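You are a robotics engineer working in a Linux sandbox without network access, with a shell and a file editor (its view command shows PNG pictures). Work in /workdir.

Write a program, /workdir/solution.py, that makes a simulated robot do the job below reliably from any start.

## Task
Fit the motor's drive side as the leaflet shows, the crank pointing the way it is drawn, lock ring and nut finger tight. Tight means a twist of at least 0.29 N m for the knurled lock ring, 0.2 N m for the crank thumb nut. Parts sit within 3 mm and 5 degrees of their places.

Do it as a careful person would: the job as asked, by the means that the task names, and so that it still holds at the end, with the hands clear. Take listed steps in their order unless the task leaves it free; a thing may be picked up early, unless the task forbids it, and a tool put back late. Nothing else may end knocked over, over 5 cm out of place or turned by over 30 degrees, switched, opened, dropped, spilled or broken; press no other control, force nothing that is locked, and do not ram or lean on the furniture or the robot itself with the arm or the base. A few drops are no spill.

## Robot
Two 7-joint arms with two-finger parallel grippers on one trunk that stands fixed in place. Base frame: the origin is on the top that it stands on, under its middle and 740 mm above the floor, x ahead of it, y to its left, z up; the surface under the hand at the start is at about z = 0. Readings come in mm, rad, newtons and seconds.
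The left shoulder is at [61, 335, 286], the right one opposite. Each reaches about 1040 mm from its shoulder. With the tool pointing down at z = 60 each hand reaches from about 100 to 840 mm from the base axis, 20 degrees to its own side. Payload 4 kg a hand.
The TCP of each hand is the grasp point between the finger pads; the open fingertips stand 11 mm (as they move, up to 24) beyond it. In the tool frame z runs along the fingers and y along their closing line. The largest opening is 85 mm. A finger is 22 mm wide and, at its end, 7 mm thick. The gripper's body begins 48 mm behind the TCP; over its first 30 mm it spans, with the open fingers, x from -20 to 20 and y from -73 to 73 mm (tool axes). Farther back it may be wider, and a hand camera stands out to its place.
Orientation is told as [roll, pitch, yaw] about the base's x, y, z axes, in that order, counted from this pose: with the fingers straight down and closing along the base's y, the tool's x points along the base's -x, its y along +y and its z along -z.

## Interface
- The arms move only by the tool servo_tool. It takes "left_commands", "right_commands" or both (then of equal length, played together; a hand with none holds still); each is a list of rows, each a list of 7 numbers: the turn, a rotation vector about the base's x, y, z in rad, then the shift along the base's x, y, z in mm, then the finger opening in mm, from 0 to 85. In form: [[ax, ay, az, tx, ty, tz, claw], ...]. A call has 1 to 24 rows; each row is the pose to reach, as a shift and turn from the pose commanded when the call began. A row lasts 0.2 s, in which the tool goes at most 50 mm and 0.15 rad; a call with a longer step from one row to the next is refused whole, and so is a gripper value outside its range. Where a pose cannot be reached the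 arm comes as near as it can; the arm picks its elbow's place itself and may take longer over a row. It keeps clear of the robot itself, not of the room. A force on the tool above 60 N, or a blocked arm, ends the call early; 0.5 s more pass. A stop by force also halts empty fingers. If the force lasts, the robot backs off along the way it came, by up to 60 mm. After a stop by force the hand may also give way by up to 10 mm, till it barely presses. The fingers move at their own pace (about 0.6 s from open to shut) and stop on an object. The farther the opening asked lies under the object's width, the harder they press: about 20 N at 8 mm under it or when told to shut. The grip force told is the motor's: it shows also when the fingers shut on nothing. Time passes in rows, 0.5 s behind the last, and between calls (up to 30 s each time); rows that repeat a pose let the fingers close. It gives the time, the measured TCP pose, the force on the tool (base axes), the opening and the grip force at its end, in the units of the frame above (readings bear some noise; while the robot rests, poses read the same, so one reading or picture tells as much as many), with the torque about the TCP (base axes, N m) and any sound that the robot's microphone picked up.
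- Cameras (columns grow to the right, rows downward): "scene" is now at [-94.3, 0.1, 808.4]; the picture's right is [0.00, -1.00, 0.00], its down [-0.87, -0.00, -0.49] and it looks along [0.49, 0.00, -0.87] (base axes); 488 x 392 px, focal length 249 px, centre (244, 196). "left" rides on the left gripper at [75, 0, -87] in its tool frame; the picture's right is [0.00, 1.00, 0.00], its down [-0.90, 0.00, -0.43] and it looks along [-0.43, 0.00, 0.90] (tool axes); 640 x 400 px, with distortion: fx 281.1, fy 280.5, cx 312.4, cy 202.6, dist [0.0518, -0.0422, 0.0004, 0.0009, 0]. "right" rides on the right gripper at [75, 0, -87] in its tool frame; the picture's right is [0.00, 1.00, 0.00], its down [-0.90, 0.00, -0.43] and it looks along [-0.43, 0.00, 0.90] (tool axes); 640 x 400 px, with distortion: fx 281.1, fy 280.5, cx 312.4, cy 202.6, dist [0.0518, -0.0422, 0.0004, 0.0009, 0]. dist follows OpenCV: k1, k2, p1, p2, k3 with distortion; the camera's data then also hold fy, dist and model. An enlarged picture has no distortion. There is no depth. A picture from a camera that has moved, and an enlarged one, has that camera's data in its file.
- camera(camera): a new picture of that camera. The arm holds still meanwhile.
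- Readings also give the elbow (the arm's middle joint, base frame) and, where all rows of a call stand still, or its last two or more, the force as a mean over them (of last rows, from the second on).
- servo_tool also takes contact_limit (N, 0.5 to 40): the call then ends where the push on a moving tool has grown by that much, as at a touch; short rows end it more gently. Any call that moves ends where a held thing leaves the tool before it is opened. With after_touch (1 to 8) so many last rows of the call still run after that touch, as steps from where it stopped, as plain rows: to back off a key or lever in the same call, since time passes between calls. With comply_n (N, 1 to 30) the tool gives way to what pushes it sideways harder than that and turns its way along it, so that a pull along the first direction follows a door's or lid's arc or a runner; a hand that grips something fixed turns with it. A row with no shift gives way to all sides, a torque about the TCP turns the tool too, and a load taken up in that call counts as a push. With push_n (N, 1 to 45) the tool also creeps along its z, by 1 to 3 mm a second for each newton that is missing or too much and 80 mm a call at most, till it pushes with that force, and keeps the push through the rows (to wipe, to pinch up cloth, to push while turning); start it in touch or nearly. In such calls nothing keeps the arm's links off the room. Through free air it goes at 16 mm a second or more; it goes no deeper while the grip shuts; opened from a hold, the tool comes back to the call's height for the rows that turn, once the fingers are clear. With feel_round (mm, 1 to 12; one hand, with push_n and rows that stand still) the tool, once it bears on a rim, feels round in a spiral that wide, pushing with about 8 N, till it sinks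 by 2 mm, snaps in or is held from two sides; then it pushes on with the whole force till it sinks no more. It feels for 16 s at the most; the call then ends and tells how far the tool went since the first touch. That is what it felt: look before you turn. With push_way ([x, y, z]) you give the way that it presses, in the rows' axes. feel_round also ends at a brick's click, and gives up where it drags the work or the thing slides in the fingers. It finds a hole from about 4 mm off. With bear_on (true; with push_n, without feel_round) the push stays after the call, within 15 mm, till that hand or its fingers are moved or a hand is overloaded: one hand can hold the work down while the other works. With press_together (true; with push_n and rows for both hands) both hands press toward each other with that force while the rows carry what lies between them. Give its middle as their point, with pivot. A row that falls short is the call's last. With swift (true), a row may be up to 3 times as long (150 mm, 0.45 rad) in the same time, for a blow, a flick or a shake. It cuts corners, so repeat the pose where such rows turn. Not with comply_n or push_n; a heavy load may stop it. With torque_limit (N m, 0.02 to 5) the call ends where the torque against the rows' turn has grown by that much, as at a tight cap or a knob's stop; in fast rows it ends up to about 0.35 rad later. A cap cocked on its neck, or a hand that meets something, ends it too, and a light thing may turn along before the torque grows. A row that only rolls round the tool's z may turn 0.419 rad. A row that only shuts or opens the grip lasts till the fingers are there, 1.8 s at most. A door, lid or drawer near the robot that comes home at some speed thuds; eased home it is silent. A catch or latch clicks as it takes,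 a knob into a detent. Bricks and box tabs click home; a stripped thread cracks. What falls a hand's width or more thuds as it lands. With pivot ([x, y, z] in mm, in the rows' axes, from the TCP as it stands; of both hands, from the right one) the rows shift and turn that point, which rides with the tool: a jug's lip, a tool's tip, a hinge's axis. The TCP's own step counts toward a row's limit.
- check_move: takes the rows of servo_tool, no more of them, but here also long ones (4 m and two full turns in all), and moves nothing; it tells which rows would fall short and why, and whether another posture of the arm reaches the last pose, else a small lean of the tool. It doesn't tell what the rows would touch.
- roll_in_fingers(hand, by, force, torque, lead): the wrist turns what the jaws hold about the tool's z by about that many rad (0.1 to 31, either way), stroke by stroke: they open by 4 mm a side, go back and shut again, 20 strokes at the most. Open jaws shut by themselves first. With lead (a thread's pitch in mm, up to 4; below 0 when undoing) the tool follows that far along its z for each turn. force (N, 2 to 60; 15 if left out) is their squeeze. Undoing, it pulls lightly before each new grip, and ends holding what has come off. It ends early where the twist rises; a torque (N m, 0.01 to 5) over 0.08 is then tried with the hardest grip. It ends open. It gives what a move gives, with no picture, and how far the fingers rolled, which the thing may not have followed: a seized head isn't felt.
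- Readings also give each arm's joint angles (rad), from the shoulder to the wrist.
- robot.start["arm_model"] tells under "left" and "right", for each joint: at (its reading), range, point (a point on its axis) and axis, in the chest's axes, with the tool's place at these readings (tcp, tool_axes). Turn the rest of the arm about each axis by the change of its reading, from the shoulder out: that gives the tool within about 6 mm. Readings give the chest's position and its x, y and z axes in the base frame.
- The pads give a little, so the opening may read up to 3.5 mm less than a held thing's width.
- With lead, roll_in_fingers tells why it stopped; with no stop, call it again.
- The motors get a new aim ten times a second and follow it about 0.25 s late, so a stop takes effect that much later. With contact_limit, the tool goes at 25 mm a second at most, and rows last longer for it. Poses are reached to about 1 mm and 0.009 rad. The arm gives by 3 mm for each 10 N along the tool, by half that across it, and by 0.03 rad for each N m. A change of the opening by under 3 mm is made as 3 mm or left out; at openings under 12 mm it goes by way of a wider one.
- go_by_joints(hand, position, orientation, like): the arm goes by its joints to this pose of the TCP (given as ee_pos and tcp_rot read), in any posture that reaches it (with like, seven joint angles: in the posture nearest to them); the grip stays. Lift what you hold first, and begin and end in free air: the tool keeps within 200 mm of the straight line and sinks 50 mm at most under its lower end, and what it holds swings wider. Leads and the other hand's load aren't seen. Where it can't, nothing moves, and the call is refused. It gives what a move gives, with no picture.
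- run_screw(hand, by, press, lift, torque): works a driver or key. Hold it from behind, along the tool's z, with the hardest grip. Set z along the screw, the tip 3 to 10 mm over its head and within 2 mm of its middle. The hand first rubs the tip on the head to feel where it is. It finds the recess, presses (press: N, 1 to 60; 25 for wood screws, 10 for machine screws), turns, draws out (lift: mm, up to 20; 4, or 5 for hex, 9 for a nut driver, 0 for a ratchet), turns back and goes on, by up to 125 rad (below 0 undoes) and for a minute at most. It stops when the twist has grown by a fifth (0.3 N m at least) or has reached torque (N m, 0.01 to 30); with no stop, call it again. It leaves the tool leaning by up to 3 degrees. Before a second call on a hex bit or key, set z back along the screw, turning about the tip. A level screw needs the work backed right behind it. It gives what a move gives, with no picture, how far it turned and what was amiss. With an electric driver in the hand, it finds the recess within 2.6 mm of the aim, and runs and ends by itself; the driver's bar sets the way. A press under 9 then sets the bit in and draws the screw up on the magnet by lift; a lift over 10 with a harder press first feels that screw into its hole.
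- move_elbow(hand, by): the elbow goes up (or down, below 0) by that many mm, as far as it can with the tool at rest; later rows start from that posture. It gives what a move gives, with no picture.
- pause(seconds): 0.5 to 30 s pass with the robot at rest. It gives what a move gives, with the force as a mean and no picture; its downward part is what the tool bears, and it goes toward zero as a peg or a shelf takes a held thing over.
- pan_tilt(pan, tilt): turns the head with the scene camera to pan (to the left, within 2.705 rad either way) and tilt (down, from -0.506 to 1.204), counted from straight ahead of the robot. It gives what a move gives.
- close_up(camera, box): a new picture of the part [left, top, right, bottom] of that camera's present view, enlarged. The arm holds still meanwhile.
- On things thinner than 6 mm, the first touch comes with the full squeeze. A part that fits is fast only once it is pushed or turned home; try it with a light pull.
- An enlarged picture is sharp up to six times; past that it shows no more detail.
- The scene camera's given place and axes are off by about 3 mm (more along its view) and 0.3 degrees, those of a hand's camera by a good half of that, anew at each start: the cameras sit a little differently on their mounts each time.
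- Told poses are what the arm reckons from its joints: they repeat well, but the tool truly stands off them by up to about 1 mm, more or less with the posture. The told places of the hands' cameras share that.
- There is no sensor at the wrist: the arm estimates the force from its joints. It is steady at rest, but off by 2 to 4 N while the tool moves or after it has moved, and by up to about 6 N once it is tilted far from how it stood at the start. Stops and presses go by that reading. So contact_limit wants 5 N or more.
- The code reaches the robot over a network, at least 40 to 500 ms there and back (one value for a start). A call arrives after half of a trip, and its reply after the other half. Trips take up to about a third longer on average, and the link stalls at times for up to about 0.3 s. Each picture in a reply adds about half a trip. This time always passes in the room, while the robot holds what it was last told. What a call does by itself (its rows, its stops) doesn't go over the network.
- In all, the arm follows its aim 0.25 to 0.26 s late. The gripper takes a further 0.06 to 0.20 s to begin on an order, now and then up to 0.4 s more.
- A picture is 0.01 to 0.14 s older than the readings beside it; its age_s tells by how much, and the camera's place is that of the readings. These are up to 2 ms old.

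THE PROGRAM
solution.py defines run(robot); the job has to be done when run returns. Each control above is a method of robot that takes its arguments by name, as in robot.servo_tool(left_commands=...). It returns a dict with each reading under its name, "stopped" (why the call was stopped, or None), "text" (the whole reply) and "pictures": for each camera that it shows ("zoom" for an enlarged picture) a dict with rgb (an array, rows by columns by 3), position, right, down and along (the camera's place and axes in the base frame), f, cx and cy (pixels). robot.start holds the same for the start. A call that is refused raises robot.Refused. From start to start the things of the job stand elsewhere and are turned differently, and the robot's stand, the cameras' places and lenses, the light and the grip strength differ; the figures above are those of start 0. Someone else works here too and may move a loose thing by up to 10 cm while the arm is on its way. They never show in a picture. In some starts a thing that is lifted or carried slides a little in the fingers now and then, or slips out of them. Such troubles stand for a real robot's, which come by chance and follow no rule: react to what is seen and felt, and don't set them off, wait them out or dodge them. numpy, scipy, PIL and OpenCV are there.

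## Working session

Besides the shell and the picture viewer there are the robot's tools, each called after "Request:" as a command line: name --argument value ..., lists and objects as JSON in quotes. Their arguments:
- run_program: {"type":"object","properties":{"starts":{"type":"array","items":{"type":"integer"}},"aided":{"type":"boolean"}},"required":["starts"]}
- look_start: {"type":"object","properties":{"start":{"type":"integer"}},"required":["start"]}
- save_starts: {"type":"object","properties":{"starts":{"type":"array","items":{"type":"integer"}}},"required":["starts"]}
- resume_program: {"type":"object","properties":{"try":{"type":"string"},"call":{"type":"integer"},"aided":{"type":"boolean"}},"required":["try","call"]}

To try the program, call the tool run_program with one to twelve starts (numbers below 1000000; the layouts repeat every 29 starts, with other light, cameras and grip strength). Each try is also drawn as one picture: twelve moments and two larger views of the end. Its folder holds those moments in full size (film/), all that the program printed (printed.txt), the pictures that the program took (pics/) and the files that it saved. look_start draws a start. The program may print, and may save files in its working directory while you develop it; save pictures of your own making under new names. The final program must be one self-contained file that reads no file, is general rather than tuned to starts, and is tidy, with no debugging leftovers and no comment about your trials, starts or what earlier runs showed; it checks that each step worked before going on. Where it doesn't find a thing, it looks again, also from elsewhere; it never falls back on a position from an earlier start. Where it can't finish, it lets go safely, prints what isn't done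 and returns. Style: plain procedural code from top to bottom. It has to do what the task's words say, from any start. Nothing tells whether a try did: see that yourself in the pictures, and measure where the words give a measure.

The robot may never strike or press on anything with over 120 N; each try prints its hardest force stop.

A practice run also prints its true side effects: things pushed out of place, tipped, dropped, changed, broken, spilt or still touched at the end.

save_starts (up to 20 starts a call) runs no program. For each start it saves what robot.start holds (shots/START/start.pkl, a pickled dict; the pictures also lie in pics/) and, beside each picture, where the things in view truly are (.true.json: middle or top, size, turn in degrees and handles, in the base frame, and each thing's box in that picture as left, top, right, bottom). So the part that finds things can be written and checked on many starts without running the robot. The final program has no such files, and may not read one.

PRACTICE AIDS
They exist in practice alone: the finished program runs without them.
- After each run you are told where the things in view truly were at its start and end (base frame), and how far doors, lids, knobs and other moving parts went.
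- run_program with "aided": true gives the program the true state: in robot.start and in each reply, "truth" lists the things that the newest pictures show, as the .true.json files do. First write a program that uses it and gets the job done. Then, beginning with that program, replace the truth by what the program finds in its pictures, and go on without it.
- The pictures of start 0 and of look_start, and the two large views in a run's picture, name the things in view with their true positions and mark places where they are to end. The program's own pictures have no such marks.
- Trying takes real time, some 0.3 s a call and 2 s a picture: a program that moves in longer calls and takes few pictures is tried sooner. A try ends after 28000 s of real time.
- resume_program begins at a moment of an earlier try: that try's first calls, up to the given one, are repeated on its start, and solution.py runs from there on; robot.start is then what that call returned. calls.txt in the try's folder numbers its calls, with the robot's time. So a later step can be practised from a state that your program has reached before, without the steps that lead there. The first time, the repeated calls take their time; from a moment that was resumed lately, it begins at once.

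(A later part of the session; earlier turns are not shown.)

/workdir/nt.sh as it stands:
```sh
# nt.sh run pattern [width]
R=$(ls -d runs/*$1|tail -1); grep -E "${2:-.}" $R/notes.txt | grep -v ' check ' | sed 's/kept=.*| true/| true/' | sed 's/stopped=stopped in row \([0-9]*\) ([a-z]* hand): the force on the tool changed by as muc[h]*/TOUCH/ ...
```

Request:
run_program --starts '[9,27,28,63,45,67,58,59,60,62,64,65]' --aided true

```text
start 9: the program ran to its end; ended at 1010 s after 384 calls; force stops 0; side effects: none; picture: runs/052_start9/film.png
truly, at the start (base frame, mm): dust seal middle [177.0, 342.0, 14.0], turned 2.0 degrees; chainring spacer middle [118.0, -22.0, 9.0], turned 113.0 degrees; dished chainring middle [315.0, 325.0, 21.0], turned -78.0 degrees; chain guard middle [343.0, -177.0, 20.0], turned 79.0 degrees; spindle bush middle [185.0, -172.0, 14.0], turned -74.0 degrees; short crank middle [175.0, 127.0, 18.0], turned -94.0 degrees; knurled lock ring middle [188.0, -109.0, 15.0], turned 76.0 degrees; crank thumb nut middle [94.0, -114.0, 7.0], turned -158.0 degrees; cradled motor middle [305.0, 94.0, 113.0], turned -90.0 degrees; motor leaflet middle [528.0, 354.0, 133.0], turned -89.0 degrees; drive kit board middle [275.0, 90.0, 5.0], turned -90.0 degrees
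truly, at the end (base frame, mm): dished chainring middle [305.0, 65.0, 143.0], turned -90.0 degrees; chain guard middle [305.0, 65.0, 154.0], turned 150.0 degrees; short crank middle [304.0, -9.0, 196.0], turned -91.0 degrees; knurled lock ring middle [305.0, 65.0, 171.0], turned 59.0 degrees; crank thumb nut middle [305.0, 65.0, 212.0], turned 130.0 degrees; motor leaflet middle [528.0, 354.0, 133.0], turned -89.0 degrees; cradled motor middle [305.0, 95.0, 113.0], turned -90.0 degrees
Trying again, as the left arm was stopped: stopped in row 20 (left hand): the arm was blocked; the commanded pose is now the measured one
The drive side is fitted and tight.
END fitted 8 t 1010 real 2374 cpu 71

start 27: the program ran to its end; ended at 2569 s after 544 calls; force stops 0; side effects: none; picture: runs/052_start27/film.png
truly, at the start (base frame, mm): dust seal middle [197.0, 316.0, 10.0], turned -98.0 degrees; chainring spacer middle [78.0, -122.0, 5.0], turned 109.0 degrees; dished chainring middle [365.0, 175.0, 21.0], turned -78.0 degrees; chain guard middle [387.0, -319.0, 20.0], turned -130.0 degrees; spindle bush middle [213.0, -312.0, 14.0], turned -45.0 degrees; short crank middle [225.0, 101.0, 18.0], turned -90.0 degrees; knurled lock ring middle [224.0, -113.0, 15.0], turned -95.0 degrees; crank thumb nut middle [175.0, -22.0, 7.0], turned 4.0 degrees; cradled motor middle [355.0, -56.0, 113.0], turned -90.0 degrees; motor leaflet middle [577.0, 231.0, 133.0], turned -89.0 degrees; drive kit board middle [325.0, -60.0, 5.0], turned -90.0 degrees
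truly, at the end (base frame, mm): dust seal middle [355.0, -85.0, 131.0], turned -98.0 degrees; dished chainring middle [355.0, -85.0, 143.0], turned -92.0 degrees; chain guard middle [355.0, -85.0, 154.0], turned -92.0 degrees; short crank middle [355.0, -159.0, 196.0], turned -90.0 degrees; knurled lock ring middle [355.0, -85.0, 171.0], turned -112.0 degrees; crank thumb nut middle [355.0, -85.0, 212.0], turned -62.0 degrees; motor leaflet middle [577.0, 231.0, 133.0], turned -89.0 degrees
Trying again, as the nut does not get tight
Trying again, as the nut does not get tight
Trying again, as the crank stays -2.1 degrees off
The drive side is fitted and tight.
END fitted 8 t 2569 real 7296 cpu 60

start 28: the program ran to its end; ended at 1066 s after 335 calls; force stops 0; side effects: none; picture: runs/052_start28/film.png
truly, at the start (base frame, mm): dust seal middle [233.0, 385.0, 14.0], turned 105.0 degrees; chainring spacer middle [198.0, -73.0, 14.0], turned 11.0 degrees; dished chainring middle [365.0, 275.0, 21.0], turned -78.0 degrees; chain guard middle [412.0, -285.0, 19.0], turned -71.0 degrees; spindle bush middle [270.0, -239.0, 14.0], turned 5.0 degrees; short crank middle [225.0, 201.0, 18.0], turned -90.0 degrees; knurled lock ring middle [251.0, -148.0, 15.0], turned 108.0 degrees; crank thumb nut middle [180.0, -157.0, 11.0], turned -133.0 degrees; motor leaflet middle [577.0, 322.0, 133.0], turned -91.0 degrees; cradled motor middle [355.0, 45.0, 113.0], turned -90.0 degrees; drive kit board middle [325.0, 40.0, 5.0], turned -90.0 degrees
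truly, at the end (base frame, mm): dust seal middle [355.0, 15.0, 131.0], turned 60.0 degrees; dished chainring middle [355.0, 15.0, 143.0], turned -91.0 degrees; chain guard middle [355.0, 15.0, 154.0], turned -31.0 degrees; short crank middle [355.0, -59.0, 196.0], turned -90.0 degrees; knurled lock ring middle [355.0, 15.0, 171.0], turned 90.0 degrees; crank thumb nut middle [355.0, 15.0, 212.0], turned 145.0 degrees; motor leaflet middle [577.0, 322.0, 133.0], turned -91.0 degrees; cradled motor middle [355.0, 45.0, 113.0], turned -90.0 degrees
Trying again, as the seal slipped out
Trying again, as the left arm was stopped: stopped in row 10 (left hand): the held thing left the tool; the commanded pose is now the measured one
The drive side is fitted and tight.
END fitted 8 t 1066 real 2844 cpu 59

start 63: the program ran to its end; ended at 1224 s after 400 calls; force stops 0; side effects: none; picture: runs/052_start63/film.png
truly, at the start (base frame, mm): dust seal middle [285.0, 290.0, 14.0], turned -90.0 degrees; chainring spacer middle [295.0, 16.0, 14.0], turned 94.0 degrees; dished chainring middle [415.0, 225.0, 21.0], turned -78.0 degrees; chain guard middle [438.0, -277.0, 20.0], turned -71.0 degrees; spindle bush middle [233.0, -308.0, 10.0], turned -58.0 degrees; short crank middle [275.0, 151.0, 18.0], turned -90.0 degrees; knurled lock ring middle [95.0, -91.0, 6.0], turned 104.0 degrees; crank thumb nut middle [231.0, 8.0, 11.0], turned 80.0 degrees; motor leaflet middle [625.0, 260.0, 133.0], turned -90.0 degrees; cradled motor middle [405.0, -5.0, 113.0], turned -90.0 degrees; drive kit board middle [375.0, -10.0, 5.0], turned -90.0 degrees
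truly, at the end (base frame, mm): dust seal middle [405.0, -35.0, 131.0], turned -91.0 degrees; chainring spacer middle [404.0, -35.0, 140.0], turned 95.0 degrees; dished chainring middle [405.0, -35.0, 143.0], turned -91.0 degrees; chain guard middle [405.0, -35.0, 154.0], turned -91.0 degrees; spindle bush middle [405.0, -34.0, 182.0], turned -100.0 degrees; short crank middle [404.0, -109.0, 196.0], turned -91.0 degrees; knurled lock ring middle [405.0, -35.0, 171.0], turned 82.0 degrees; crank thumb nut middle [405.0, -35.0, 212.0], turned -27.0 degrees; motor leaflet middle [625.0, 260.0, 133.0], turned -90.0 degrees; cradled motor middle [405.0, -5.0, 113.0], turned -90.0 degrees
The drive side is fitted and tight.
END fitted 8 t 1224 real 3208 cpu 65

start 45: the program ran to its end; ended at 1101 s after 387 calls; force stops 0; side effects: none; picture: runs/052_start45/film.png
truly, at the start (base frame, mm): dust seal middle [149.0, 266.0, 5.0], turned -56.0 degrees; chainring spacer middle [148.0, -169.0, 5.0], turned -172.0 degrees; dished chainring middle [415.0, 125.0, 21.0], turned -78.0 degrees; chain guard middle [476.0, -426.0, 19.0], turned -28.0 degrees; spindle bush middle [266.0, -446.0, 14.0], turned 39.0 degrees; short crank middle [292.0, -10.0, 18.0], turned 89.0 degrees; knurled lock ring middle [249.0, -319.0, 15.0], turned -152.0 degrees; crank thumb nut middle [224.0, -53.0, 7.0], turned 21.0 degrees; motor leaflet middle [624.0, 169.0, 133.0], turned -90.0 degrees; cradled motor middle [405.0, -106.0, 113.0], turned -90.0 degrees; drive kit board middle [375.0, -110.0, 5.0], turned -90.0 degrees
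truly, at the end (base frame, mm): dust seal middle [405.0, -136.0, 131.0], turned -56.0 degrees; dished chainring middle [405.0, -136.0, 143.0], turned -151.0 degrees; chain guard middle [405.0, -136.0, 154.0], turned -31.0 degrees; short crank middle [405.0, -209.0, 196.0], turned -90.0 degrees; knurled lock ring middle [405.0, -135.0, 171.0], turned -133.0 degrees; crank thumb nut middle [405.0, -135.0, 212.0], turned -15.0 degrees; motor leaflet middle [624.0, 169.0, 133.0], turned -90.0 degrees
Trying again, as the seal slipped out
Trying again, as the chainring is not where it was
The drive side is fitted and tight.
END fitted 8 t 1101 real 2984 cpu 83

start 67: the program ran to its end; ended at 1525 s after 659 calls; force stops 0; side effects: none; picture: runs/052_start67/film.png
truly, at the start (base frame, mm): dust seal middle [177.0, 342.0, 14.0], turned 2.0 degrees; chainring spacer middle [118.0, -22.0, 9.0], turned 113.0 degrees; dished chainring middle [315.0, 325.0, 21.0], turned -78.0 degrees; chain guard middle [343.0, -177.0, 20.0], turned 79.0 degrees; short crank middle [175.0, 127.0, 18.0], turned -94.0 degrees; knurled lock ring middle [188.0, -109.0, 15.0], turned 76.0 degrees; crank thumb nut middle [94.0, -114.0, 7.0], turned -158.0 degrees; cradled motor middle [305.0, 94.0, 113.0], turned -90.0 degrees; motor leaflet middle [528.0, 354.0, 133.0], turned -89.0 degrees; drive kit board middle [275.0, 90.0, 5.0], turned -90.0 degrees
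truly, at the end (base frame, mm): dished chainring middle [305.0, 66.0, 143.0], turned -90.0 degrees; chain guard middle [305.0, 66.0, 154.0], turned 150.0 degrees; short crank middle [304.0, -9.0, 196.0], turned -91.0 degrees; knurled lock ring middle [305.0, 65.0, 171.0], turned 56.0 degrees; crank thumb nut middle [305.0, 65.0, 212.0], turned 134.0 degrees; motor leaflet middle [528.0, 354.0, 133.0], turned -89.0 degrees; cradled motor middle [305.0, 95.0, 113.0], turned -90.0 degrees
Trying again, as the left arm was stopped: stopped in row 20 (left hand): the arm was blocked; the commanded pose is now the measured one
Trying again, as the fingers met something beside the seal
Trying again, as the fingers met something beside the seal
Trying again, as the fingers met something beside the seal
Trying again, as the fingers met something beside the seal
Trying again, as the fingers met something beside the seal
Trying again, as the fingers met something beside the seal
Trying again, as the fingers met something beside the seal
Trying again, as the fingers met something beside the seal
Trying again, as the fingers did not get the crank
Trying again, as the fingers did not get the crank
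Trying again, as the fingers did not get the crank
Trying again, as the fingers did not get the crank
Trying again, as the fingers did not get the crank
Trying again, as the fingers did not get the crank
The drive side is fitted and tight.
END fitted 8 t 1525 real 3686 cpu 93

start 58: the program ran to its end; ended at 1186 s after 364 calls; force stops 0; side effects: none; picture: runs/052_start58/film.png
truly, at the start (base frame, mm): dust seal middle [134.0, 231.0, 5.0], turned -19.0 degrees; chainring spacer middle [285.0, -140.0, 14.0], turned -90.0 degrees; dished chainring middle [400.0, 279.0, 21.0], turned 87.0 degrees; chain guard middle [361.0, -331.0, 20.0], turned 120.0 degrees; spindle bush middle [165.0, -300.0, 5.0], turned 49.0 degrees; short crank middle [275.0, 151.0, 18.0], turned -90.0 degrees; knurled lock ring middle [127.0, -134.0, 6.0], turned -114.0 degrees; crank thumb nut middle [251.0, -9.0, 16.0], turned -114.0 degrees; cradled motor middle [405.0, -5.0, 113.0], turned -90.0 degrees; motor leaflet middle [625.0, 256.0, 133.0], turned -90.0 degrees; drive kit board middle [375.0, -10.0, 5.0], turned -90.0 degrees
truly, at the end (base frame, mm): dust seal middle [405.0, -34.0, 131.0], turned -21.0 degrees; chainring spacer middle [405.0, -35.0, 140.0], turned -91.0 degrees; dished chainring middle [405.0, -35.0, 143.0], turned 89.0 degrees; chain guard middle [405.0, -35.0, 154.0], turned 149.0 degrees; short crank middle [405.0, -109.0, 196.0], turned -90.0 degrees; knurled lock ring middle [405.0, -35.0, 171.0], turned -129.0 degrees; crank thumb nut middle [405.0, -35.0, 212.0], turned -172.0 degrees; motor leaflet middle [625.0, 256.0, 133.0], turned -90.0 degrees; cradled motor middle [405.0, -5.0, 113.0], turned -91.0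 degrees
The drive side is fitted and tight.
END fitted 8 t 1186 real 3161 cpu 54

start 59: the program ran to its end; ended at 1097 s after 388 calls; force stops 0; side effects: none; picture: runs/052_start59/film.png
truly, at the start (base frame, mm): dust seal middle [147.0, 234.0, 5.0], turned 171.0 degrees; chainring spacer middle [308.0, -171.0, 14.0], turned 10.0 degrees; dished chainring middle [415.0, 225.0, 21.0], turned -78.0 degrees; chain guard middle [501.0, -284.0, 20.0], turned 1.0 degrees; spindle bush middle [161.0, -335.0, 5.0], turned -2.0 degrees; short crank middle [283.0, 176.0, 18.0], turned -99.0 degrees; knurled lock ring middle [173.0, -131.0, 6.0], turned -63.0 degrees; crank thumb nut middle [234.0, 24.0, 12.0], turned -158.0 degrees; cradled motor middle [405.0, -6.0, 113.0], turned -90.0 degrees; motor leaflet middle [625.0, 260.0, 133.0], turned -90.0 degrees; drive kit board middle [375.0, -10.0, 5.0], turned -90.0 degrees
truly, at the end (base frame, mm): dust seal middle [405.0, -35.0, 131.0], turned 171.0 degrees; chainring spacer middle [405.0, -35.0, 140.0], turned 23.0 degrees; dished chainring middle [405.0, -35.0, 143.0], turned -91.0 degrees; chain guard middle [405.0, -35.0, 154.0], turned 29.0 degrees; short crank middle [404.0, -109.0, 196.0], turned -91.0 degrees; knurled lock ring middle [405.0, -35.0, 171.0], turned -83.0 degrees; crank thumb nut middle [405.0, -35.0, 212.0], turned 96.0 degrees; motor leaflet middle [625.0, 260.0, 133.0], turned -90.0 degrees; cradled motor middle [405.0, -6.0, 113.0], turned -90.0 degrees
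Trying again, as the right arm was stopped: stopped in row 9 (right hand): the held thing left the tool; the commanded pose is now the measured one
The drive side is fitted and tight.
END fitted 8 t 1097 real 2893 cpu 71

start 60: the program ran to its end; ended at 830 s after 350 calls; force stops 0; side effects: none; picture: runs/052_start60/film.png
truly, at the start (base frame, mm): dust seal middle [183.0, 223.0, 5.0], turned -58.0 degrees; chainring spacer middle [286.0, -86.0, 14.0], turned 113.0 degrees; dished chainring middle [415.0, 225.0, 21.0], turned -78.0 degrees; chain guard middle [415.0, -245.0, 20.0], turned -107.0 degrees; spindle bush middle [246.0, -292.0, 14.0], turned 15.0 degrees; short crank middle [212.0, 51.0, 9.0], turned -90.0 degrees; knurled lock ring middle [179.0, -220.0, 6.0], turned -82.0 degrees; crank thumb nut middle [204.0, -133.0, 7.0], turned 105.0 degrees; cradled motor middle [405.0, -6.0, 113.0], turned -90.0 degrees; drive kit board middle [375.0, -10.0, 5.0], turned -90.0 degrees; motor leaflet middle [630.0, 259.0, 133.0], turned -90.0 degrees
truly, at the end (base frame, mm): dust seal middle [405.0, -35.0, 131.0], turned -14.0 degrees; dished chainring middle [405.0, -35.0, 143.0], turned -90.0 degrees; chain guard middle [405.0, -35.0, 154.0], turned -90.0 degrees; short crank middle [405.0, -109.0, 196.0], turned -90.0 degrees; knurled lock ring middle [405.0, -35.0, 171.0], turned -106.0 degrees; crank thumb nut middle [405.0, -35.0, 212.0], turned 44.0 degrees; motor leaflet middle [630.0, 259.0, 133.0], turned -90.0 degrees; cradled motor middle [405.0, -5.0, 113.0], turned -90.0 degrees
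Trying again, as the seal slipped out
Trying again, as the fingers did not get the seal
The drive side is fitted and tight.
END fitted 8 t 830 real 1794 cpu 63

start 62: the program ran to its end; ended at 903 s after 326 calls; force stops 0; side effects: none; picture: runs/052_start62/film.png
truly, at the start (base frame, mm): dust seal middle [158.0, 290.0, 5.0], turned -106.0 degrees; chainring spacer middle [164.0, -164.0, 5.0], turned -112.0 degrees; dished chainring middle [415.0, 307.0, 21.0], turned -106.0 degrees; chain guard middle [460.0, -327.0, 20.0], turned -97.0 degrees; spindle bush middle [278.0, -378.0, 10.0], turned -69.0 degrees; short crank middle [199.0, 181.0, 15.0], turned 179.0 degrees; knurled lock ring middle [289.0, -161.0, 15.0], turned 140.0 degrees; crank thumb nut middle [161.0, -73.0, 7.0], turned 78.0 degrees; motor leaflet middle [633.0, 250.0, 133.0], turned -90.0 degrees; cradled motor middle [405.0, -6.0, 113.0], turned -90.0 degrees; drive kit board middle [375.0, -10.0, 5.0], turned -90.0 degrees
truly, at the end (base frame, mm): dust seal middle [405.0, -35.0, 131.0], turned -111.0 degrees; dished chainring middle [405.0, -35.0, 143.0], turned -90.0 degrees; chain guard middle [405.0, -35.0, 154.0], turned -91.0 degrees; spindle bush middle [404.0, -35.0, 182.0], turned -41.0 degrees; short crank middle [405.0, -109.0, 196.0], turned -90.0 degrees; knurled lock ring middle [405.0, -35.0, 171.0], turned 118.0 degrees; crank thumb nut middle [405.0, -35.0, 212.0], turned 6.0 degrees; motor leaflet middle [633.0, 250.0, 133.0], turned -90.0 degrees; cradled motor middle [405.0, -6.0, 113.0], turned -90.0 degrees
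The drive side is fitted and tight.
END fitted 8 t 903 real 2079 cpu 51

start 64: the program ran to its end; ended at 1021 s after 374 calls; force stops 0; side effects: none; picture: runs/052_start64/film.png
truly, at the start (base frame, mm): dust seal middle [247.0, 340.0, 11.0], turned -48.0 degrees; chainring spacer middle [230.0, -126.0, 11.0], turned -177.0 degrees; dished chainring middle [415.0, 225.0, 21.0], turned -78.0 degrees; chain guard middle [492.0, -249.0, 20.0], turned -70.0 degrees; spindle bush middle [279.0, -375.0, 11.0], turned 24.0 degrees; short crank middle [275.0, 151.0, 18.0], turned -90.0 degrees; knurled lock ring middle [300.0, -190.0, 15.0], turned 100.0 degrees; crank thumb nut middle [234.0, 29.0, 12.0], turned -71.0 degrees; motor leaflet middle [627.0, 262.0, 133.0], turned -89.0 degrees; cradled motor middle [405.0, -6.0, 113.0], turned -90.0 degrees; drive kit board middle [375.0, -10.0, 5.0], turned -90.0 degrees
truly, at the end (base frame, mm): dust seal middle [405.0, -35.0, 131.0], turned -60.0 degrees; chainring spacer middle [406.0, -35.0, 140.0], turned -166.0 degrees; dished chainring middle [405.0, -35.0, 143.0], turned -90.0 degrees; chain guard middle [405.0, -35.0, 154.0], turned -31.0 degrees; short crank middle [405.0, -109.0, 196.0], turned -90.0 degrees; knurled lock ring middle [405.0, -35.0, 171.0], turned 89.0 degrees; crank thumb nut middle [405.0, -35.0, 212.0], turned 169.0 degrees; motor leaflet middle [627.0, 262.0, 133.0], turned -89.0 degrees; cradled motor middle [405.0, -6.0, 113.0], turned -90.0 degrees
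Trying again, as the seal slipped out
Trying again, as the spacer is not where it was
The drive side is fitted and tight.
END fitted 8 t 1021 real 2794 cpu 76

start 65: the program ran to its end; ended at 1009 s after 332 calls; force stops 0; side effects: none; picture: runs/052_start65/film.png
truly, at the start (base frame, mm): dust seal middle [296.0, 385.0, 5.0], turned -172.0 degrees; chainring spacer middle [276.0, 50.0, 14.0], turned 134.0 degrees; dished chainring middle [407.0, 240.0, 21.0], turned -3.0 degrees; chain guard middle [429.0, -314.0, 20.0], turned 68.0 degrees; spindle bush middle [158.0, -325.0, 5.0], turned 146.0 degrees; short crank middle [211.0, 176.0, 16.0], turned -170.0 degrees; knurled lock ring middle [202.0, -227.0, 6.0], turned 161.0 degrees; crank thumb nut middle [135.0, -64.0, 7.0], turned 36.0 degrees; cradled motor middle [405.0, -5.0, 113.0], turned -90.0 degrees; drive kit board middle [375.0, -10.0, 5.0], turned -90.0 degrees; motor leaflet middle [623.0, 242.0, 133.0], turned -90.0 degrees
truly, at the end (base frame, mm): dust seal middle [405.0, -36.0, 131.0], turned 141.0 degrees; dished chainring middle [405.0, -35.0, 143.0], turned -30.0 degrees; chain guard middle [405.0, -35.0, 154.0], turned 30.0 degrees; short crank middle [405.0, -109.0, 196.0], turned -90.0 degrees; knurled lock ring middle [405.0, -35.0, 171.0], turned 151.0 degrees; crank thumb nut middle [405.0, -35.0, 212.0], turned -26.0 degrees; motor leaflet middle [623.0, 242.0, 133.0], turned -90.0 degrees; cradled motor middle [405.0, -6.0, 113.0], turned -90.0 degrees
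The drive side is fitted and tight.
END fitted 8 t 1009 real 2144 cpu 53
```

```bash
cd /workdir; sh nt.sh 052_start27 "roll|shut|crank turn|TROUBLE| nut" 260 | sed 's/tilt([^)]*) yaw [-0-9.]*//; s/stopped=//' | cut -c1-200 | tail -n 100
```

```text
34 #7 survey nut [180.0 -23.9 3.7]  0.74 count=0  | true [175.0, -22.0, 7.0] t0 y4.0 err [ 2.  -1.5  3.1]
61 #9 shut opening=24.80 force=21.60 
88 #11 shut opening=24.80 force=22.30 
131 #17 shut opening=51.70 force=21.70 
159 #23 shut opening=56.00 force=22.10 
192 #29 shut opening=56.00 force=21.60 
225 #35 shut opening=46.40 force=21.90 
297 #38 roll [355.3 -85.4 192.2]  ask=0.49 rolled=14.49 None yaw=[156.0] 
369 #38 roll [354.6 -85.9 191.6]  ask=0.49 rolled=11.87 None yaw=[-107.0] 
407 #38 roll [355.0 -84.7 189.3]  ask=0.49 rolled=4.99 None yaw=[-108.0] 
435 #38 roll [355.8 -85.6 189.3]  ask=0.49 rolled=4.99 None yaw=[-109.0] 
482 #38 roll [353.5 -84.7 189.2]  ask=0.49 rolled=4.99 None yaw=[-111.0] 
511 #38 roll [355.1 -85.6 188.6]  ask=0.29 rolled=1.29 the twist at the wrist rose to the torque asked for yaw=[-111.0] 
553 #38 roll [355.1 -84.2 188.6]  ask=0.29 rolled=3.30 the twist at the wrist rose to the torque asked for yaw=[-112.0] 
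573 #41 shut opening=28.10 force=20.60 
592 #43 shut opening=28.10 force=21.70 
621 #49 shut opening=26.80 force=21.90 
639 #54 sight nut [175.6 -21.2 3.1]  0.62  | true [175.0, -22.0, 7.0] t0 y4.0 err [0.5 0.8 3.1]
649 #55 sight nut [174.7 -21.2 2.1]  0.69  | true [175.0, -22.0, 7.0] t0 y4.0 err [-0.3  0.8  2.1]
653 #55 shut opening=27.50 force=21.50 
655 #56 hold nut [176.1 -21.4 49.8]  0.59 | true [175.0, -22.0, 57.0] t1 y4.0 err [ 1.1  0.6 -0.2]
658 #57 hold nut [355.7 -84.9 226.8]  0.60 | true [355.0, -86.0, 234.0] t1 y18.0 err [ 0.8  1.1 -0.2]
661 #58 hold nut [355.8 -86.2 217.4]  0.62 | true [355.0, -87.0, 225.0] t0 y18.0 err [ 0.7  0.9 -0.6]
663 #59 hold nut [355.7 -84.1 212.2]  0.62 | true [355.0, -85.0, 219.0] t0 y18.0 err [0.8 0.9 0.2]
724 #59 roll [354.6 -85.3 237.1]  ask=0.40 rolled=14.14 None yaw=[-73.0] 
797 #59 roll [354.9 -85.0 233.5]  ask=0.40 rolled=15.71 None yaw=[107.0] 
853 #59 roll [354.9 -84.3 232.2]  ask=0.40 rolled=8.73 it turns too hard, or the strokes slip, at about 0.22 N m yaw=[-12.0] 
889 #59 roll [354.5 -84.8 231.6]  ask=0.40 rolled=4.99 None yaw=[-17.0] 
923 #59 roll [354.5 -85.2 231.2]  ask=0.40 rolled=4.99 None yaw=[-20.0] 
949 #59 roll [355.2 -84.7 231.3]  ask=0.40 rolled=4.99 None yaw=[-22.0] 
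986 #59 roll [354.2 -84.5 231.9]  ask=0.20 rolled=4.99 None yaw=[-25.0] 
1015 #59 roll [355.9 -85.7 231.3]  ask=0.20 rolled=4.99 None yaw=[-28.0] 
1062 #59 roll [354.9 -85.1 230.8]  ask=0.20 rolled=4.99 None yaw=[-31.0] 
1097 #59 roll [354.7 -84.8 231.1]  ask=0.20 rolled=2.60 the twist at the wrist rose to the torque asked for yaw=[-33.0] 
1132 #59 roll [355.6 -85.6 231.8]  ask=0.20 rolled=4.99 None yaw=[-35.0] 
1198 #59 roll [355.7 -85.1 232.0]  ask=0.20 rolled=4.99 None yaw=[-37.0] 
1234 #59 roll [355.2 -84.6 231.4]  ask=0.20 rolled=4.99 None yaw=[-39.0] 
1283 #59 roll [355.0 -86.1 231.9]  ask=0.20 rolled=4.99 None yaw=[-41.0] 
1284 #59 TROUBLE the nut does not get tight 
1289 #60 on spindle nut [355.4 -84.7 205.0]  0.77 home=0.62  | true [355.0, -85.0, 212.0] t0 y-41.0 err [ 0.4  0.3 -0. ]
1296 #61 hold nut [355.2 -84.9 204.7]  0.63 | true [355.0, -85.0, 212.0] t0 y-41.0 err [ 0.2  0.4 -0.3]
1298 #62 hold nut [355.0 -84.9 204.5]  0.65 | true [355.0, -85.0, 212.0] t0 y-41.0 err [ 0.   0.3 -0.5]
1322 #62 roll [356.5 -85.5 230.9]  ask=0.40 rolled=4.99 None yaw=[-42.0] 
1359 #62 roll [354.6 -85.1 231.5]  ask=0.40 rolled=4.99 None yaw=[-44.0] 
1385 #62 roll [354.7 -84.2 231.2]  ask=0.40 rolled=4.99 None yaw=[-45.0] 
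1424 #62 roll [355.2 -84.6 231.7]  ask=0.20 rolled=4.99 None yaw=[-46.0] 
1455 #62 roll [354.9 -84.9 231.3]  ask=0.20 rolled=2.34 the twist at the wrist rose to the torque asked for yaw=[-47.0] 
1492 #62 roll [354.7 -84.7 231.0]  ask=0.20 rolled=4.99 None yaw=[-48.0] 
1531 #62 roll [354.8 -84.7 231.4]  ask=0.20 rolled=4.99 None yaw=[-50.0] 
1558 #62 roll [355.6 -85.3 230.9]  ask=0.20 rolled=4.99 None yaw=[-51.0] 
1608 #62 roll [354.6 -84.9 231.1]  ask=0.20 rolled=4.99 None yaw=[-52.0] 
1655 #62 roll [354.9 -85.0 231.1]  ask=0.20 rolled=4.62 the twist at the wrist rose to the torque asked for yaw=[-53.0] 
1691 #62 roll [354.9 -85.5 232.0]  ask=0.20 rolled=4.99 None yaw=[-54.0] 
1737 #62 roll [354.9 -84.8 230.4]  ask=0.20 rolled=4.99 None yaw=[-55.0] 
1766 #62 roll [355.3 -85.4 231.5]  ask=0.20 rolled=4.99 None yaw=[-56.0] 
1806 #62 roll [354.8 -84.5 231.8]  ask=0.20 rolled=4.99 None yaw=[-57.0] 
1807 #62 TROUBLE the nut does not get tight 
1812 #63 on spindle nut [355.2 -84.3 205.2]  0.80 home=0.64  | true [355.0, -85.0, 212.0] t0 y-57.0 err [0.3 0.7 0.2]
1819 #64 hold nut [355.1 -84.3 205.2]  0.63 | true [355.0, -85.0, 212.0] t0 y-57.0 err [0.3 0.8 0.2]
1821 #65 hold nut [355.1 -84.2 204.9]  0.63 | true [355.0, -85.0, 212.0] t0 y-57.0 err [ 0.2  0.7 -0.1]
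1857 #65 roll [354.6 -84.6 232.2]  ask=0.40 rolled=4.99 None yaw=[-58.0] 
1881 #65 roll [354.0 -84.6 231.7]  ask=0.40 rolled=4.99 None yaw=[-58.0] 
1914 #65 roll [355.6 -85.0 232.0]  ask=0.40 rolled=4.99 None yaw=[-59.0] 
1953 #65 roll [354.5 -83.7 232.7]  ask=0.20 rolled=4.99 None yaw=[-59.0] 
1980 #65 roll [355.2 -84.9 231.8]  ask=0.20 rolled=0.66 the twist at the wrist rose to the torque asked for yaw=[-60.0] 
2015 #65 roll [355.0 -85.2 231.5]  ask=0.20 rolled=3.86 the twist at the wrist rose to the torque asked for yaw=[-60.0] 
2019 #66 on spindle nut [355.8 -85.6 206.4]  0.68 home=0.54  | true [355.0, -85.0, 212.0] t0 y-60.0 err [ 0.8 -0.6  1.4]
2027 #67 crank turn [355.9 -85.7 186.7]  0.58  | true [350.0, -159.0, 196.0] t0 y-94.0 err [ 0.7 -0.5 -0.4]
2060 #67 roll [355.3 -85.7 230.6]  ask=0.20 rolled=3.00 None yaw=[-58.0] 
2094 #67 roll [355.5 -85.5 230.4]  ask=0.40 rolled=4.99 None yaw=[-59.0] 
2120 #67 roll [355.4 -85.9 229.2]  ask=0.40 rolled=4.99 None yaw=[-60.0] 
2155 #67 roll [354.9 -85.0 228.7]  ask=0.40 rolled=4.99 None yaw=[-61.0] 
2171 #67 roll [355.4 -85.4 230.3]  ask=0.20 rolled=0.56 the twist at the wrist rose to the torque asked for yaw=[-61.0] 
2189 #67 roll [355.8 -86.2 229.7]  ask=0.20 rolled=0.80 the twist at the wrist rose to the torque asked for yaw=[-61.0] 
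2189 #67 nut [355.7 -85.3 205.0]   | true [355.0, -85.0, 212.0] t0 y-61.0 err [ 0.7 -0.3  0. ]
2198 #68 crank turn [355.8 -85.6 186.8]  0.59  | true [351.0, -159.0, 196.0] t0 y-93.0 err [ 0.3 -0.4 -0.2]
2223 #68 roll [355.4 -86.2 230.5]  ask=0.20 rolled=3.00 None yaw=[-59.0] 
2258 #68 roll [355.3 -85.3 228.7]  ask=0.40 rolled=4.99 None yaw=[-60.0] 
2285 #68 roll [355.1 -85.6 228.6]  ask=0.40 rolled=4.99 None yaw=[-61.0] 
2319 #68 roll [355.5 -85.1 230.7]  ask=0.40 rolled=4.99 None yaw=[-62.0] 
2336 #68 roll [355.1 -85.1 230.4]  ask=0.20 rolled=0.73 the twist at the wrist rose to the torque asked for yaw=[-62.0] 
2355 #68 roll [354.8 -84.9 229.4]  ask=0.20 rolled=1.03 the twist at the wrist rose to the torque asked for yaw=[-62.0] 
2355 #68 nut [355.7 -85.3 205.0]   | true [355.0, -85.0, 212.0] t0 y-62.0 err [ 0.7 -0.3  0. ]
2362 #69 crank turn [355.9 -85.4 186.8]  0.60  | true [352.0, -159.0, 196.0] t0 y-93.0 err [ 0.2 -0.3 -0.2]
2385 #69 roll [355.6 -85.8 231.0]  ask=0.20 rolled=3.00 None yaw=[-60.0] 
2419 #69 roll [355.0 -85.2 229.0]  ask=0.40 rolled=4.99 None yaw=[-61.0] 
2446 #69 roll [355.1 -85.7 230.8]  ask=0.40 rolled=4.99 None yaw=[-62.0] 
2481 #69 roll [355.3 -85.0 228.6]  ask=0.40 rolled=4.99 None yaw=[-63.0] 
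2509 #69 roll [355.2 -85.4 230.6]  ask=0.20 rolled=1.45 the twist at the wrist rose to the torque asked for yaw=[-63.0] 
2528 #69 roll [355.3 -85.3 230.5]  ask=0.20 rolled=0.84 the twist at the wrist rose to the torque asked for yaw=[-63.0] 
2528 #69 nut [355.7 -85.3 205.0]   | true [355.0, -85.0, 212.0] t0 y-63.0 err [ 0.7 -0.3  0. ]
2534 #70 crank turn [355.8 -85.8 186.5]  0.59  | true [353.0, -159.0, 196.0] t0 y-92.0 err [ 0.4 -0.7 -0.5]
2534 #70 TROUBLE the crank stays -2.1 degrees off 
2535 #71 crank turn [355.9 -85.6 186.6]  0.58  | true [353.0, -159.0, 196.0] t0 y-92.0 err [ 0.5 -0.6 -0.3]
2562 #71 roll [355.3 -85.4 231.0]  ask=0.20 rolled=0.65 the twist at the wrist rose to the torque asked for yaw=[-62.0] 
2562 #71 nut [355.7 -85.3 205.0]   | true [355.0, -85.0, 212.0] t0 y-62.0 err [ 0.7 -0.3  0. ]
2566 #72 crank turn [355.9 -85.4 186.8]  0.59  | true [355.0, -159.0, 196.0] t0 y-90.0 err [ 0.7 -0.4 -0.3]
```

```bash
cd /workdir && ls t*.py; grep -l wrist_torque t*.py; for s in 9 28 63 45 58 59 60 62 64 65; do echo "== $s $(grep -h shut runs/052_start$s/notes.txt | tail -1 | sed 's/.*force=//')"; grep -E " roll |crank turn" runs/052_start$s/notes.txt | sed -E 's/.*ask=0?([0-9.]+) rolled=([0-9.]+) stopped=(None|the twist at the wrist rose|it turns too hard.* about [0-9.]+|.*).* yaw=\[?([-0-9]*).*/\1 \2 \3 y\4;/; s/.*crank turn.* t[0-9]+ y([-0-9]+).*/CRANK \1;/; s/the twist at the wrist rose.* y/OK y/; s/it turns too hard.*about/hard/; s/None //' | tr '\n' ' '; echo; done
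```

```text
t1.py
t2.py
t3.py
t4.py
t5.py
t6.py
t7.py
tab.py
tl.py
== 9 30.20 
.49 15.88 y-113; .49 9.02 OK y63; .49 0.02 OK y59; .40 15.88 y13; .40 15.71 y-166; .40 6.39 hard 0.31 y153; .40 6.04 hard 0.34 y136; .40 4.99 y133; .40 4.99 y130; .40 4.99 y127; .20 0.00 OK y127; .20 0.02 OK y127; CRANK -93; .20 0.04 OK y130; CRANK -91; 
== 28 27.70 
.49 15.36 y-49; .49 11.71 y95; .49 4.99 y93; .49 4.24 OK y92; .49 4.99 y91; .29 3.65 OK y90; .29 0.02 OK y90; .40 16.58 y-34; .40 15.71 y147; .40 10.80 y154; .40 4.99 y149; .40 4.99 y146; .40 4.99 y143; .20 0.04 OK y143; .20 0.21 OK y142; CRANK -93; .20 0.04 OK y145; CRANK -90; 
== 63 22.70 
.49 16.41 y-113; .49 8.90 OK y90; .49 4.99 y85; .49 4.99 y84; .49 4.99 y82; .29 0.04 OK y82; .29 0.02 OK y82; .40 17.10 y133; .40 12.57 y134; .40 12.57 y-16; .40 4.99 y-19; .40 4.99 y-23; .40 4.99 y-28; .20 0.02 OK y-28; .20 0.02 OK y-28; CRANK -93; .20 0.54 OK y-27; CRANK -91; 
== 45 30.20 
.49 16.58 y21; .49 10.47 y-130; .49 4.99 y-132; .49 0.02 OK y-132; .49 0.89 OK y-133; .40 13.96 y-32; .40 15.71 y148; .40 8.19 hard 0.33 y-5; .40 4.99 y-12; .40 4.99 y-16; .40 4.99 y-19; .20 0.04 OK y-19; .20 0.02 OK y-18; CRANK -93; .20 0.02 OK y-15; CRANK -90; 
== 58 20.90 
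.49 15.36 y87; .49 10.96 y-126; .49 4.99 y-129; .49 4.99 y-128; .49 4.99 y-129; .29 0.04 OK y-129; .29 0.02 OK y-129; .40 17.28 y-25; .40 13.44 y-74; .40 7.59 hard 0.23 y-150; .40 5.04 y-157; .40 4.99 y-160; .40 4.99 y-164; .40 4.99 y-167; .20 0.77 OK y-167; .20 4.99 y-171; .20 2.85 OK y-173; .20 1.24 OK y-174; CRANK -93; .20 0.84 OK y-173; CRANK -92; .20 0.04 OK y-172; CRANK -90; 
== 59 27.60 
.49 17.45 y15; .49 8.05 OK y-78; .49 4.99 y-80; .49 4.99 y-81; .49 4.99 y-83; .29 0.00 OK y-83; .29 0.02 OK y-83; .40 17.10 y-111; .40 12.57 y-110; .40 10.82 y108; .40 4.99 y102; .40 4.99 y99; .40 4.99 y96; .20 0.30 OK y95; .20 2.30 OK y93; CRANK -93; .20 0.04 OK y96; CRANK -91; 
== 60 42.60 
.49 15.88 y86; .49 9.43 OK y-105; .49 0.02 OK y-106; .40 15.36 y-56; .40 15.71 y123; .40 7.40 OK y36; .40 0.02 OK y36; CRANK -91; .20 0.00 OK y44; CRANK -90; 
== 62 37.90 
.49 15.01 y1; .49 10.40 OK y119; .49 0.02 OK y119; .40 15.36 y-82; .40 15.71 y98; .40 9.43 y12; .40 4.99 y8; .40 4.99 y5; .40 4.99 y2; .20 0.04 OK y3; .20 0.02 OK y3; CRANK -93; .20 0.00 OK y6; CRANK -90; 
== 64 44.20 
.49 14.49 y5; .49 11.00 OK y89; .49 0.19 OK y89; .40 17.63 y-34; .40 12.57 y-33; .40 9.43 y-169; .40 6.28 y179; .40 4.99 y171; .40 4.99 y169; .40 4.99 y165; .20 0.02 OK y166; .20 0.02 OK y166; CRANK -93; .20 0.04 OK y169; CRANK -90; 
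== 65 31.20 
.49 17.45 y-121; .49 7.40 OK y154; .49 0.02 OK y151; .40 15.88 y-157; .40 15.71 y23; .40 5.41 y73; .40 4.99 y-22; .40 4.99 y-25; .40 4.99 y-28; .20 0.02 OK y-28; .20 0.02 OK y-28; CRANK -93; .20 0.37 OK y-26; CRANK -90; 
```

```bash
cd /workdir && sh nt.sh 052_start67 "." 175 | sed -n '13,62p' | sed 's/force=\[.*//; s/tilt(\([^)]*\))/(\1)/'
```

```text
50 #7 survey bush [187.6 -173.8 6.0] (-6.1 -10.1) yaw -0.0 0.69 count=0 
50 #7 survey crank [180.8 201.1 7.5] (2.7 -0.2) yaw -93.6 0.55 count=0  | true [175.0, 127.0, 18.0] t0 y-94.0 err [ 1.2 -0.1 -5. ]
50 #7 survey spacer [120.2 -23.3 2.4] (-0.9 -15.8) yaw -0.2 0.77 count=0  | true [118.0, -22.0, 9.0] t11 y113.0 err [ 1.  -1.2 -2.2]
71 #7 hover left [243.8 303.0 132.5] (18.0 31.2) yaw 150.0 best=99.76 lean=36.00 elbow=29.40 
71 #8 sight seal [176.8 342.3 9.3] (-0.1 -0.4) yaw -0.0 0.78  | true [177.0, 342.0, 14.0] t0 y2.0 err [-0.2  0.3 -0.2]
74 #8 hover left [244.0 303.5 132.5] (18.0 31.2) yaw 150.0 best=97.36 lean=36.00 elbow=28.13 
75 #9 sight seal [176.6 342.6 8.9] (0.0 -0.2) yaw -0.0 0.74  | true [177.0, 342.0, 14.0] t0 y2.0 err [-0.4  0.6 -0.6]
79 #9 feel_to short=0.69 stopped= 
81 #9 shut opening=24.40 force=29.30 
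89 #9 TROUBLE the left arm was stopped: stopped in row 20 (left hand): the arm was blocked; the commanded pose is now the measured one 
101 #9 feel_to short=31.86 TOUCH 
109 #10 on spindle seal None 0.00 home=0.23 
116 #12 survey chainring [315.2 325.8 5.8] (0.0 0.2) yaw 42.3 0.74 count=0  | true [315.0, 325.0, 21.0] t0 y-78.0 err [ 0.3  0.8 -3.7]
116 #12 survey guard [345.0 -177.7 7.4] (-0.2 -0.1) yaw 18.9 0.78 count=0  | true [343.0, -177.0, 20.0] t0 y79.0 err [ 2.  -0.7 -1.6]
116 #12 survey lock ring [192.8 -111.1 0.8] (-3.8 -12.5) yaw -0.3 0.76 count=0  | true [188.0, -109.0, 15.0] t0 y76.0 err [ 3.6 -1.8 -8.8]
116 #12 survey seal [405.1 6.8 5.2] (0.9 -0.0) yaw 0.0 0.36 count=0  | true [402.0, 7.0, 14.0] t0 y46.0 err [ 3.1 -0.3 -4.3]
116 #12 survey nut [97.4 -117.8 3.2] (-12.7 -15.4) yaw 0.4 0.77 count=0  | true [94.0, -114.0, 7.0] t0 y-158.0 err [ 1.6 -2.3  2.7]
116 #12 survey bush [187.6 -173.8 5.7] (-5.5 -8.9) yaw -0.0 0.68 count=0 
116 #12 survey crank [180.7 201.0 7.6] (2.2 -0.0) yaw -93.7 0.56 count=0  | true [175.0, 127.0, 18.0] t0 y-94.0 err [ 0.9 -0.2 -4.3]
116 #12 survey spacer [120.0 -23.3 2.8] (-0.8 -15.5) yaw -0.2 0.77 count=0  | true [118.0, -22.0, 9.0] t11 y113.0 err [ 0.8 -1.2 -1.8]
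116 #14 survey seal None 0.00 count=1 
116 #16 survey seal None 0.00 count=2 
138 #18 survey seal [381.0 -3.0 123.7] (-24.7 -1.5) yaw 0.3 0.31 count=3  | true [402.0, 7.0, 14.0] t0 y46.0 err [-21.1  -8.1 113.8]
155 #20 survey seal [366.7 47.3 125.6] (22.3 -2.3) yaw -0.5 0.24 count=4  | true [402.0, 7.0, 14.0] t0 y46.0 err [-35.4  38.6 115.7]
169 #22 survey seal None 0.00 count=5 
185 #24 survey seal [402.8 9.1 4.7] (0.9 -1.4) yaw 0.0 0.72 count=6  | true [402.0, 7.0, 14.0] t0 y46.0 err [ 0.7  2.  -4.8]
196 #24 hover left [402.7 9.0 153.5] (0.0 -0.0) yaw 180.0 best=48.84 lean=0.00 elbow=59.89 
196 #25 sight seal [401.6 7.4 9.2] (-0.2 -0.3) yaw -0.0 0.76  | true [402.0, 7.0, 14.0] t0 y46.0 err [-0.4  0.4 -0.3]
199 #25 hover left [401.5 7.4 153.5] (-0.0 -0.0) yaw 165.0 best=48.10 lean=0.00 elbow=70.32 
200 #26 sight seal [401.9 7.5 9.1] (-0.1 -0.4) yaw -0.0 0.76  | true [402.0, 7.0, 14.0] t0 y46.0 err [-0.2  0.5 -0.4]
204 #26 feel_to short=10.12 TOUCH 
205 #26 feel_to short=10.15 TOUCH 
205 #26 TROUBLE the fingers met something beside the seal 
215 #26 feel_to short=0.86 stopped= 
227 #26 hover right [401.8 7.5 153.5] (-0.0 -0.0) yaw 165.0 best=48.97 lean=0.00 elbow=-97.08 
227 #27 sight seal [401.6 6.5 8.9] (-0.1 -0.6) yaw -0.0 0.78  | true [402.0, 7.0, 14.0] t0 y46.0 err [-0.4 -0.5 -0.6]
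229 #27 hover right [401.6 6.5 153.5] (-0.0 -0.0) yaw 165.0 best=40.49 lean=0.00 elbow=-96.66 
231 #28 sight seal [401.6 7.0 9.4] (-0.1 -0.7) yaw 0.0 0.74  | true [402.0, 7.0, 14.0] t0 y46.0 err [-0.5 -0.  -0.1]
234 #28 feel_to short=10.04 TOUCH 
236 #28 feel_to short=10.22 TOUCH 
236 #28 TROUBLE the fingers met something beside the seal 
246 #28 feel_to short=0.30 stopped= 
248 #28 hover right [401.4 7.0 153.5] (-0.0 -0.0) yaw 135.0 best=54.14 lean=0.00 elbow=-74.75 
248 #29 sight seal [401.6 6.8 9.2] (-0.1 -0.5) yaw -0.0 0.74  | true [402.0, 7.0, 14.0] t0 y46.0 err [-0.4 -0.1 -0.3]
250 #29 hover right [401.6 6.9 153.5] (-0.0 -0.0) yaw 135.0 best=50.57 lean=0.00 elbow=-75.17 
252 #30 sight seal [401.5 7.0 9.2] (-0.2 -0.5) yaw -0.0 0.75  | true [402.0, 7.0, 14.0] t0 y46.0 err [-0.6  0.1 -0.3]
256 #30 feel_to short=10.00 TOUCH 
257 #30 feel_to short=10.21 TOUCH 
257 #30 TROUBLE the fingers met something beside the seal 
267 #30 feel_to short=0.71 stopped= 
```

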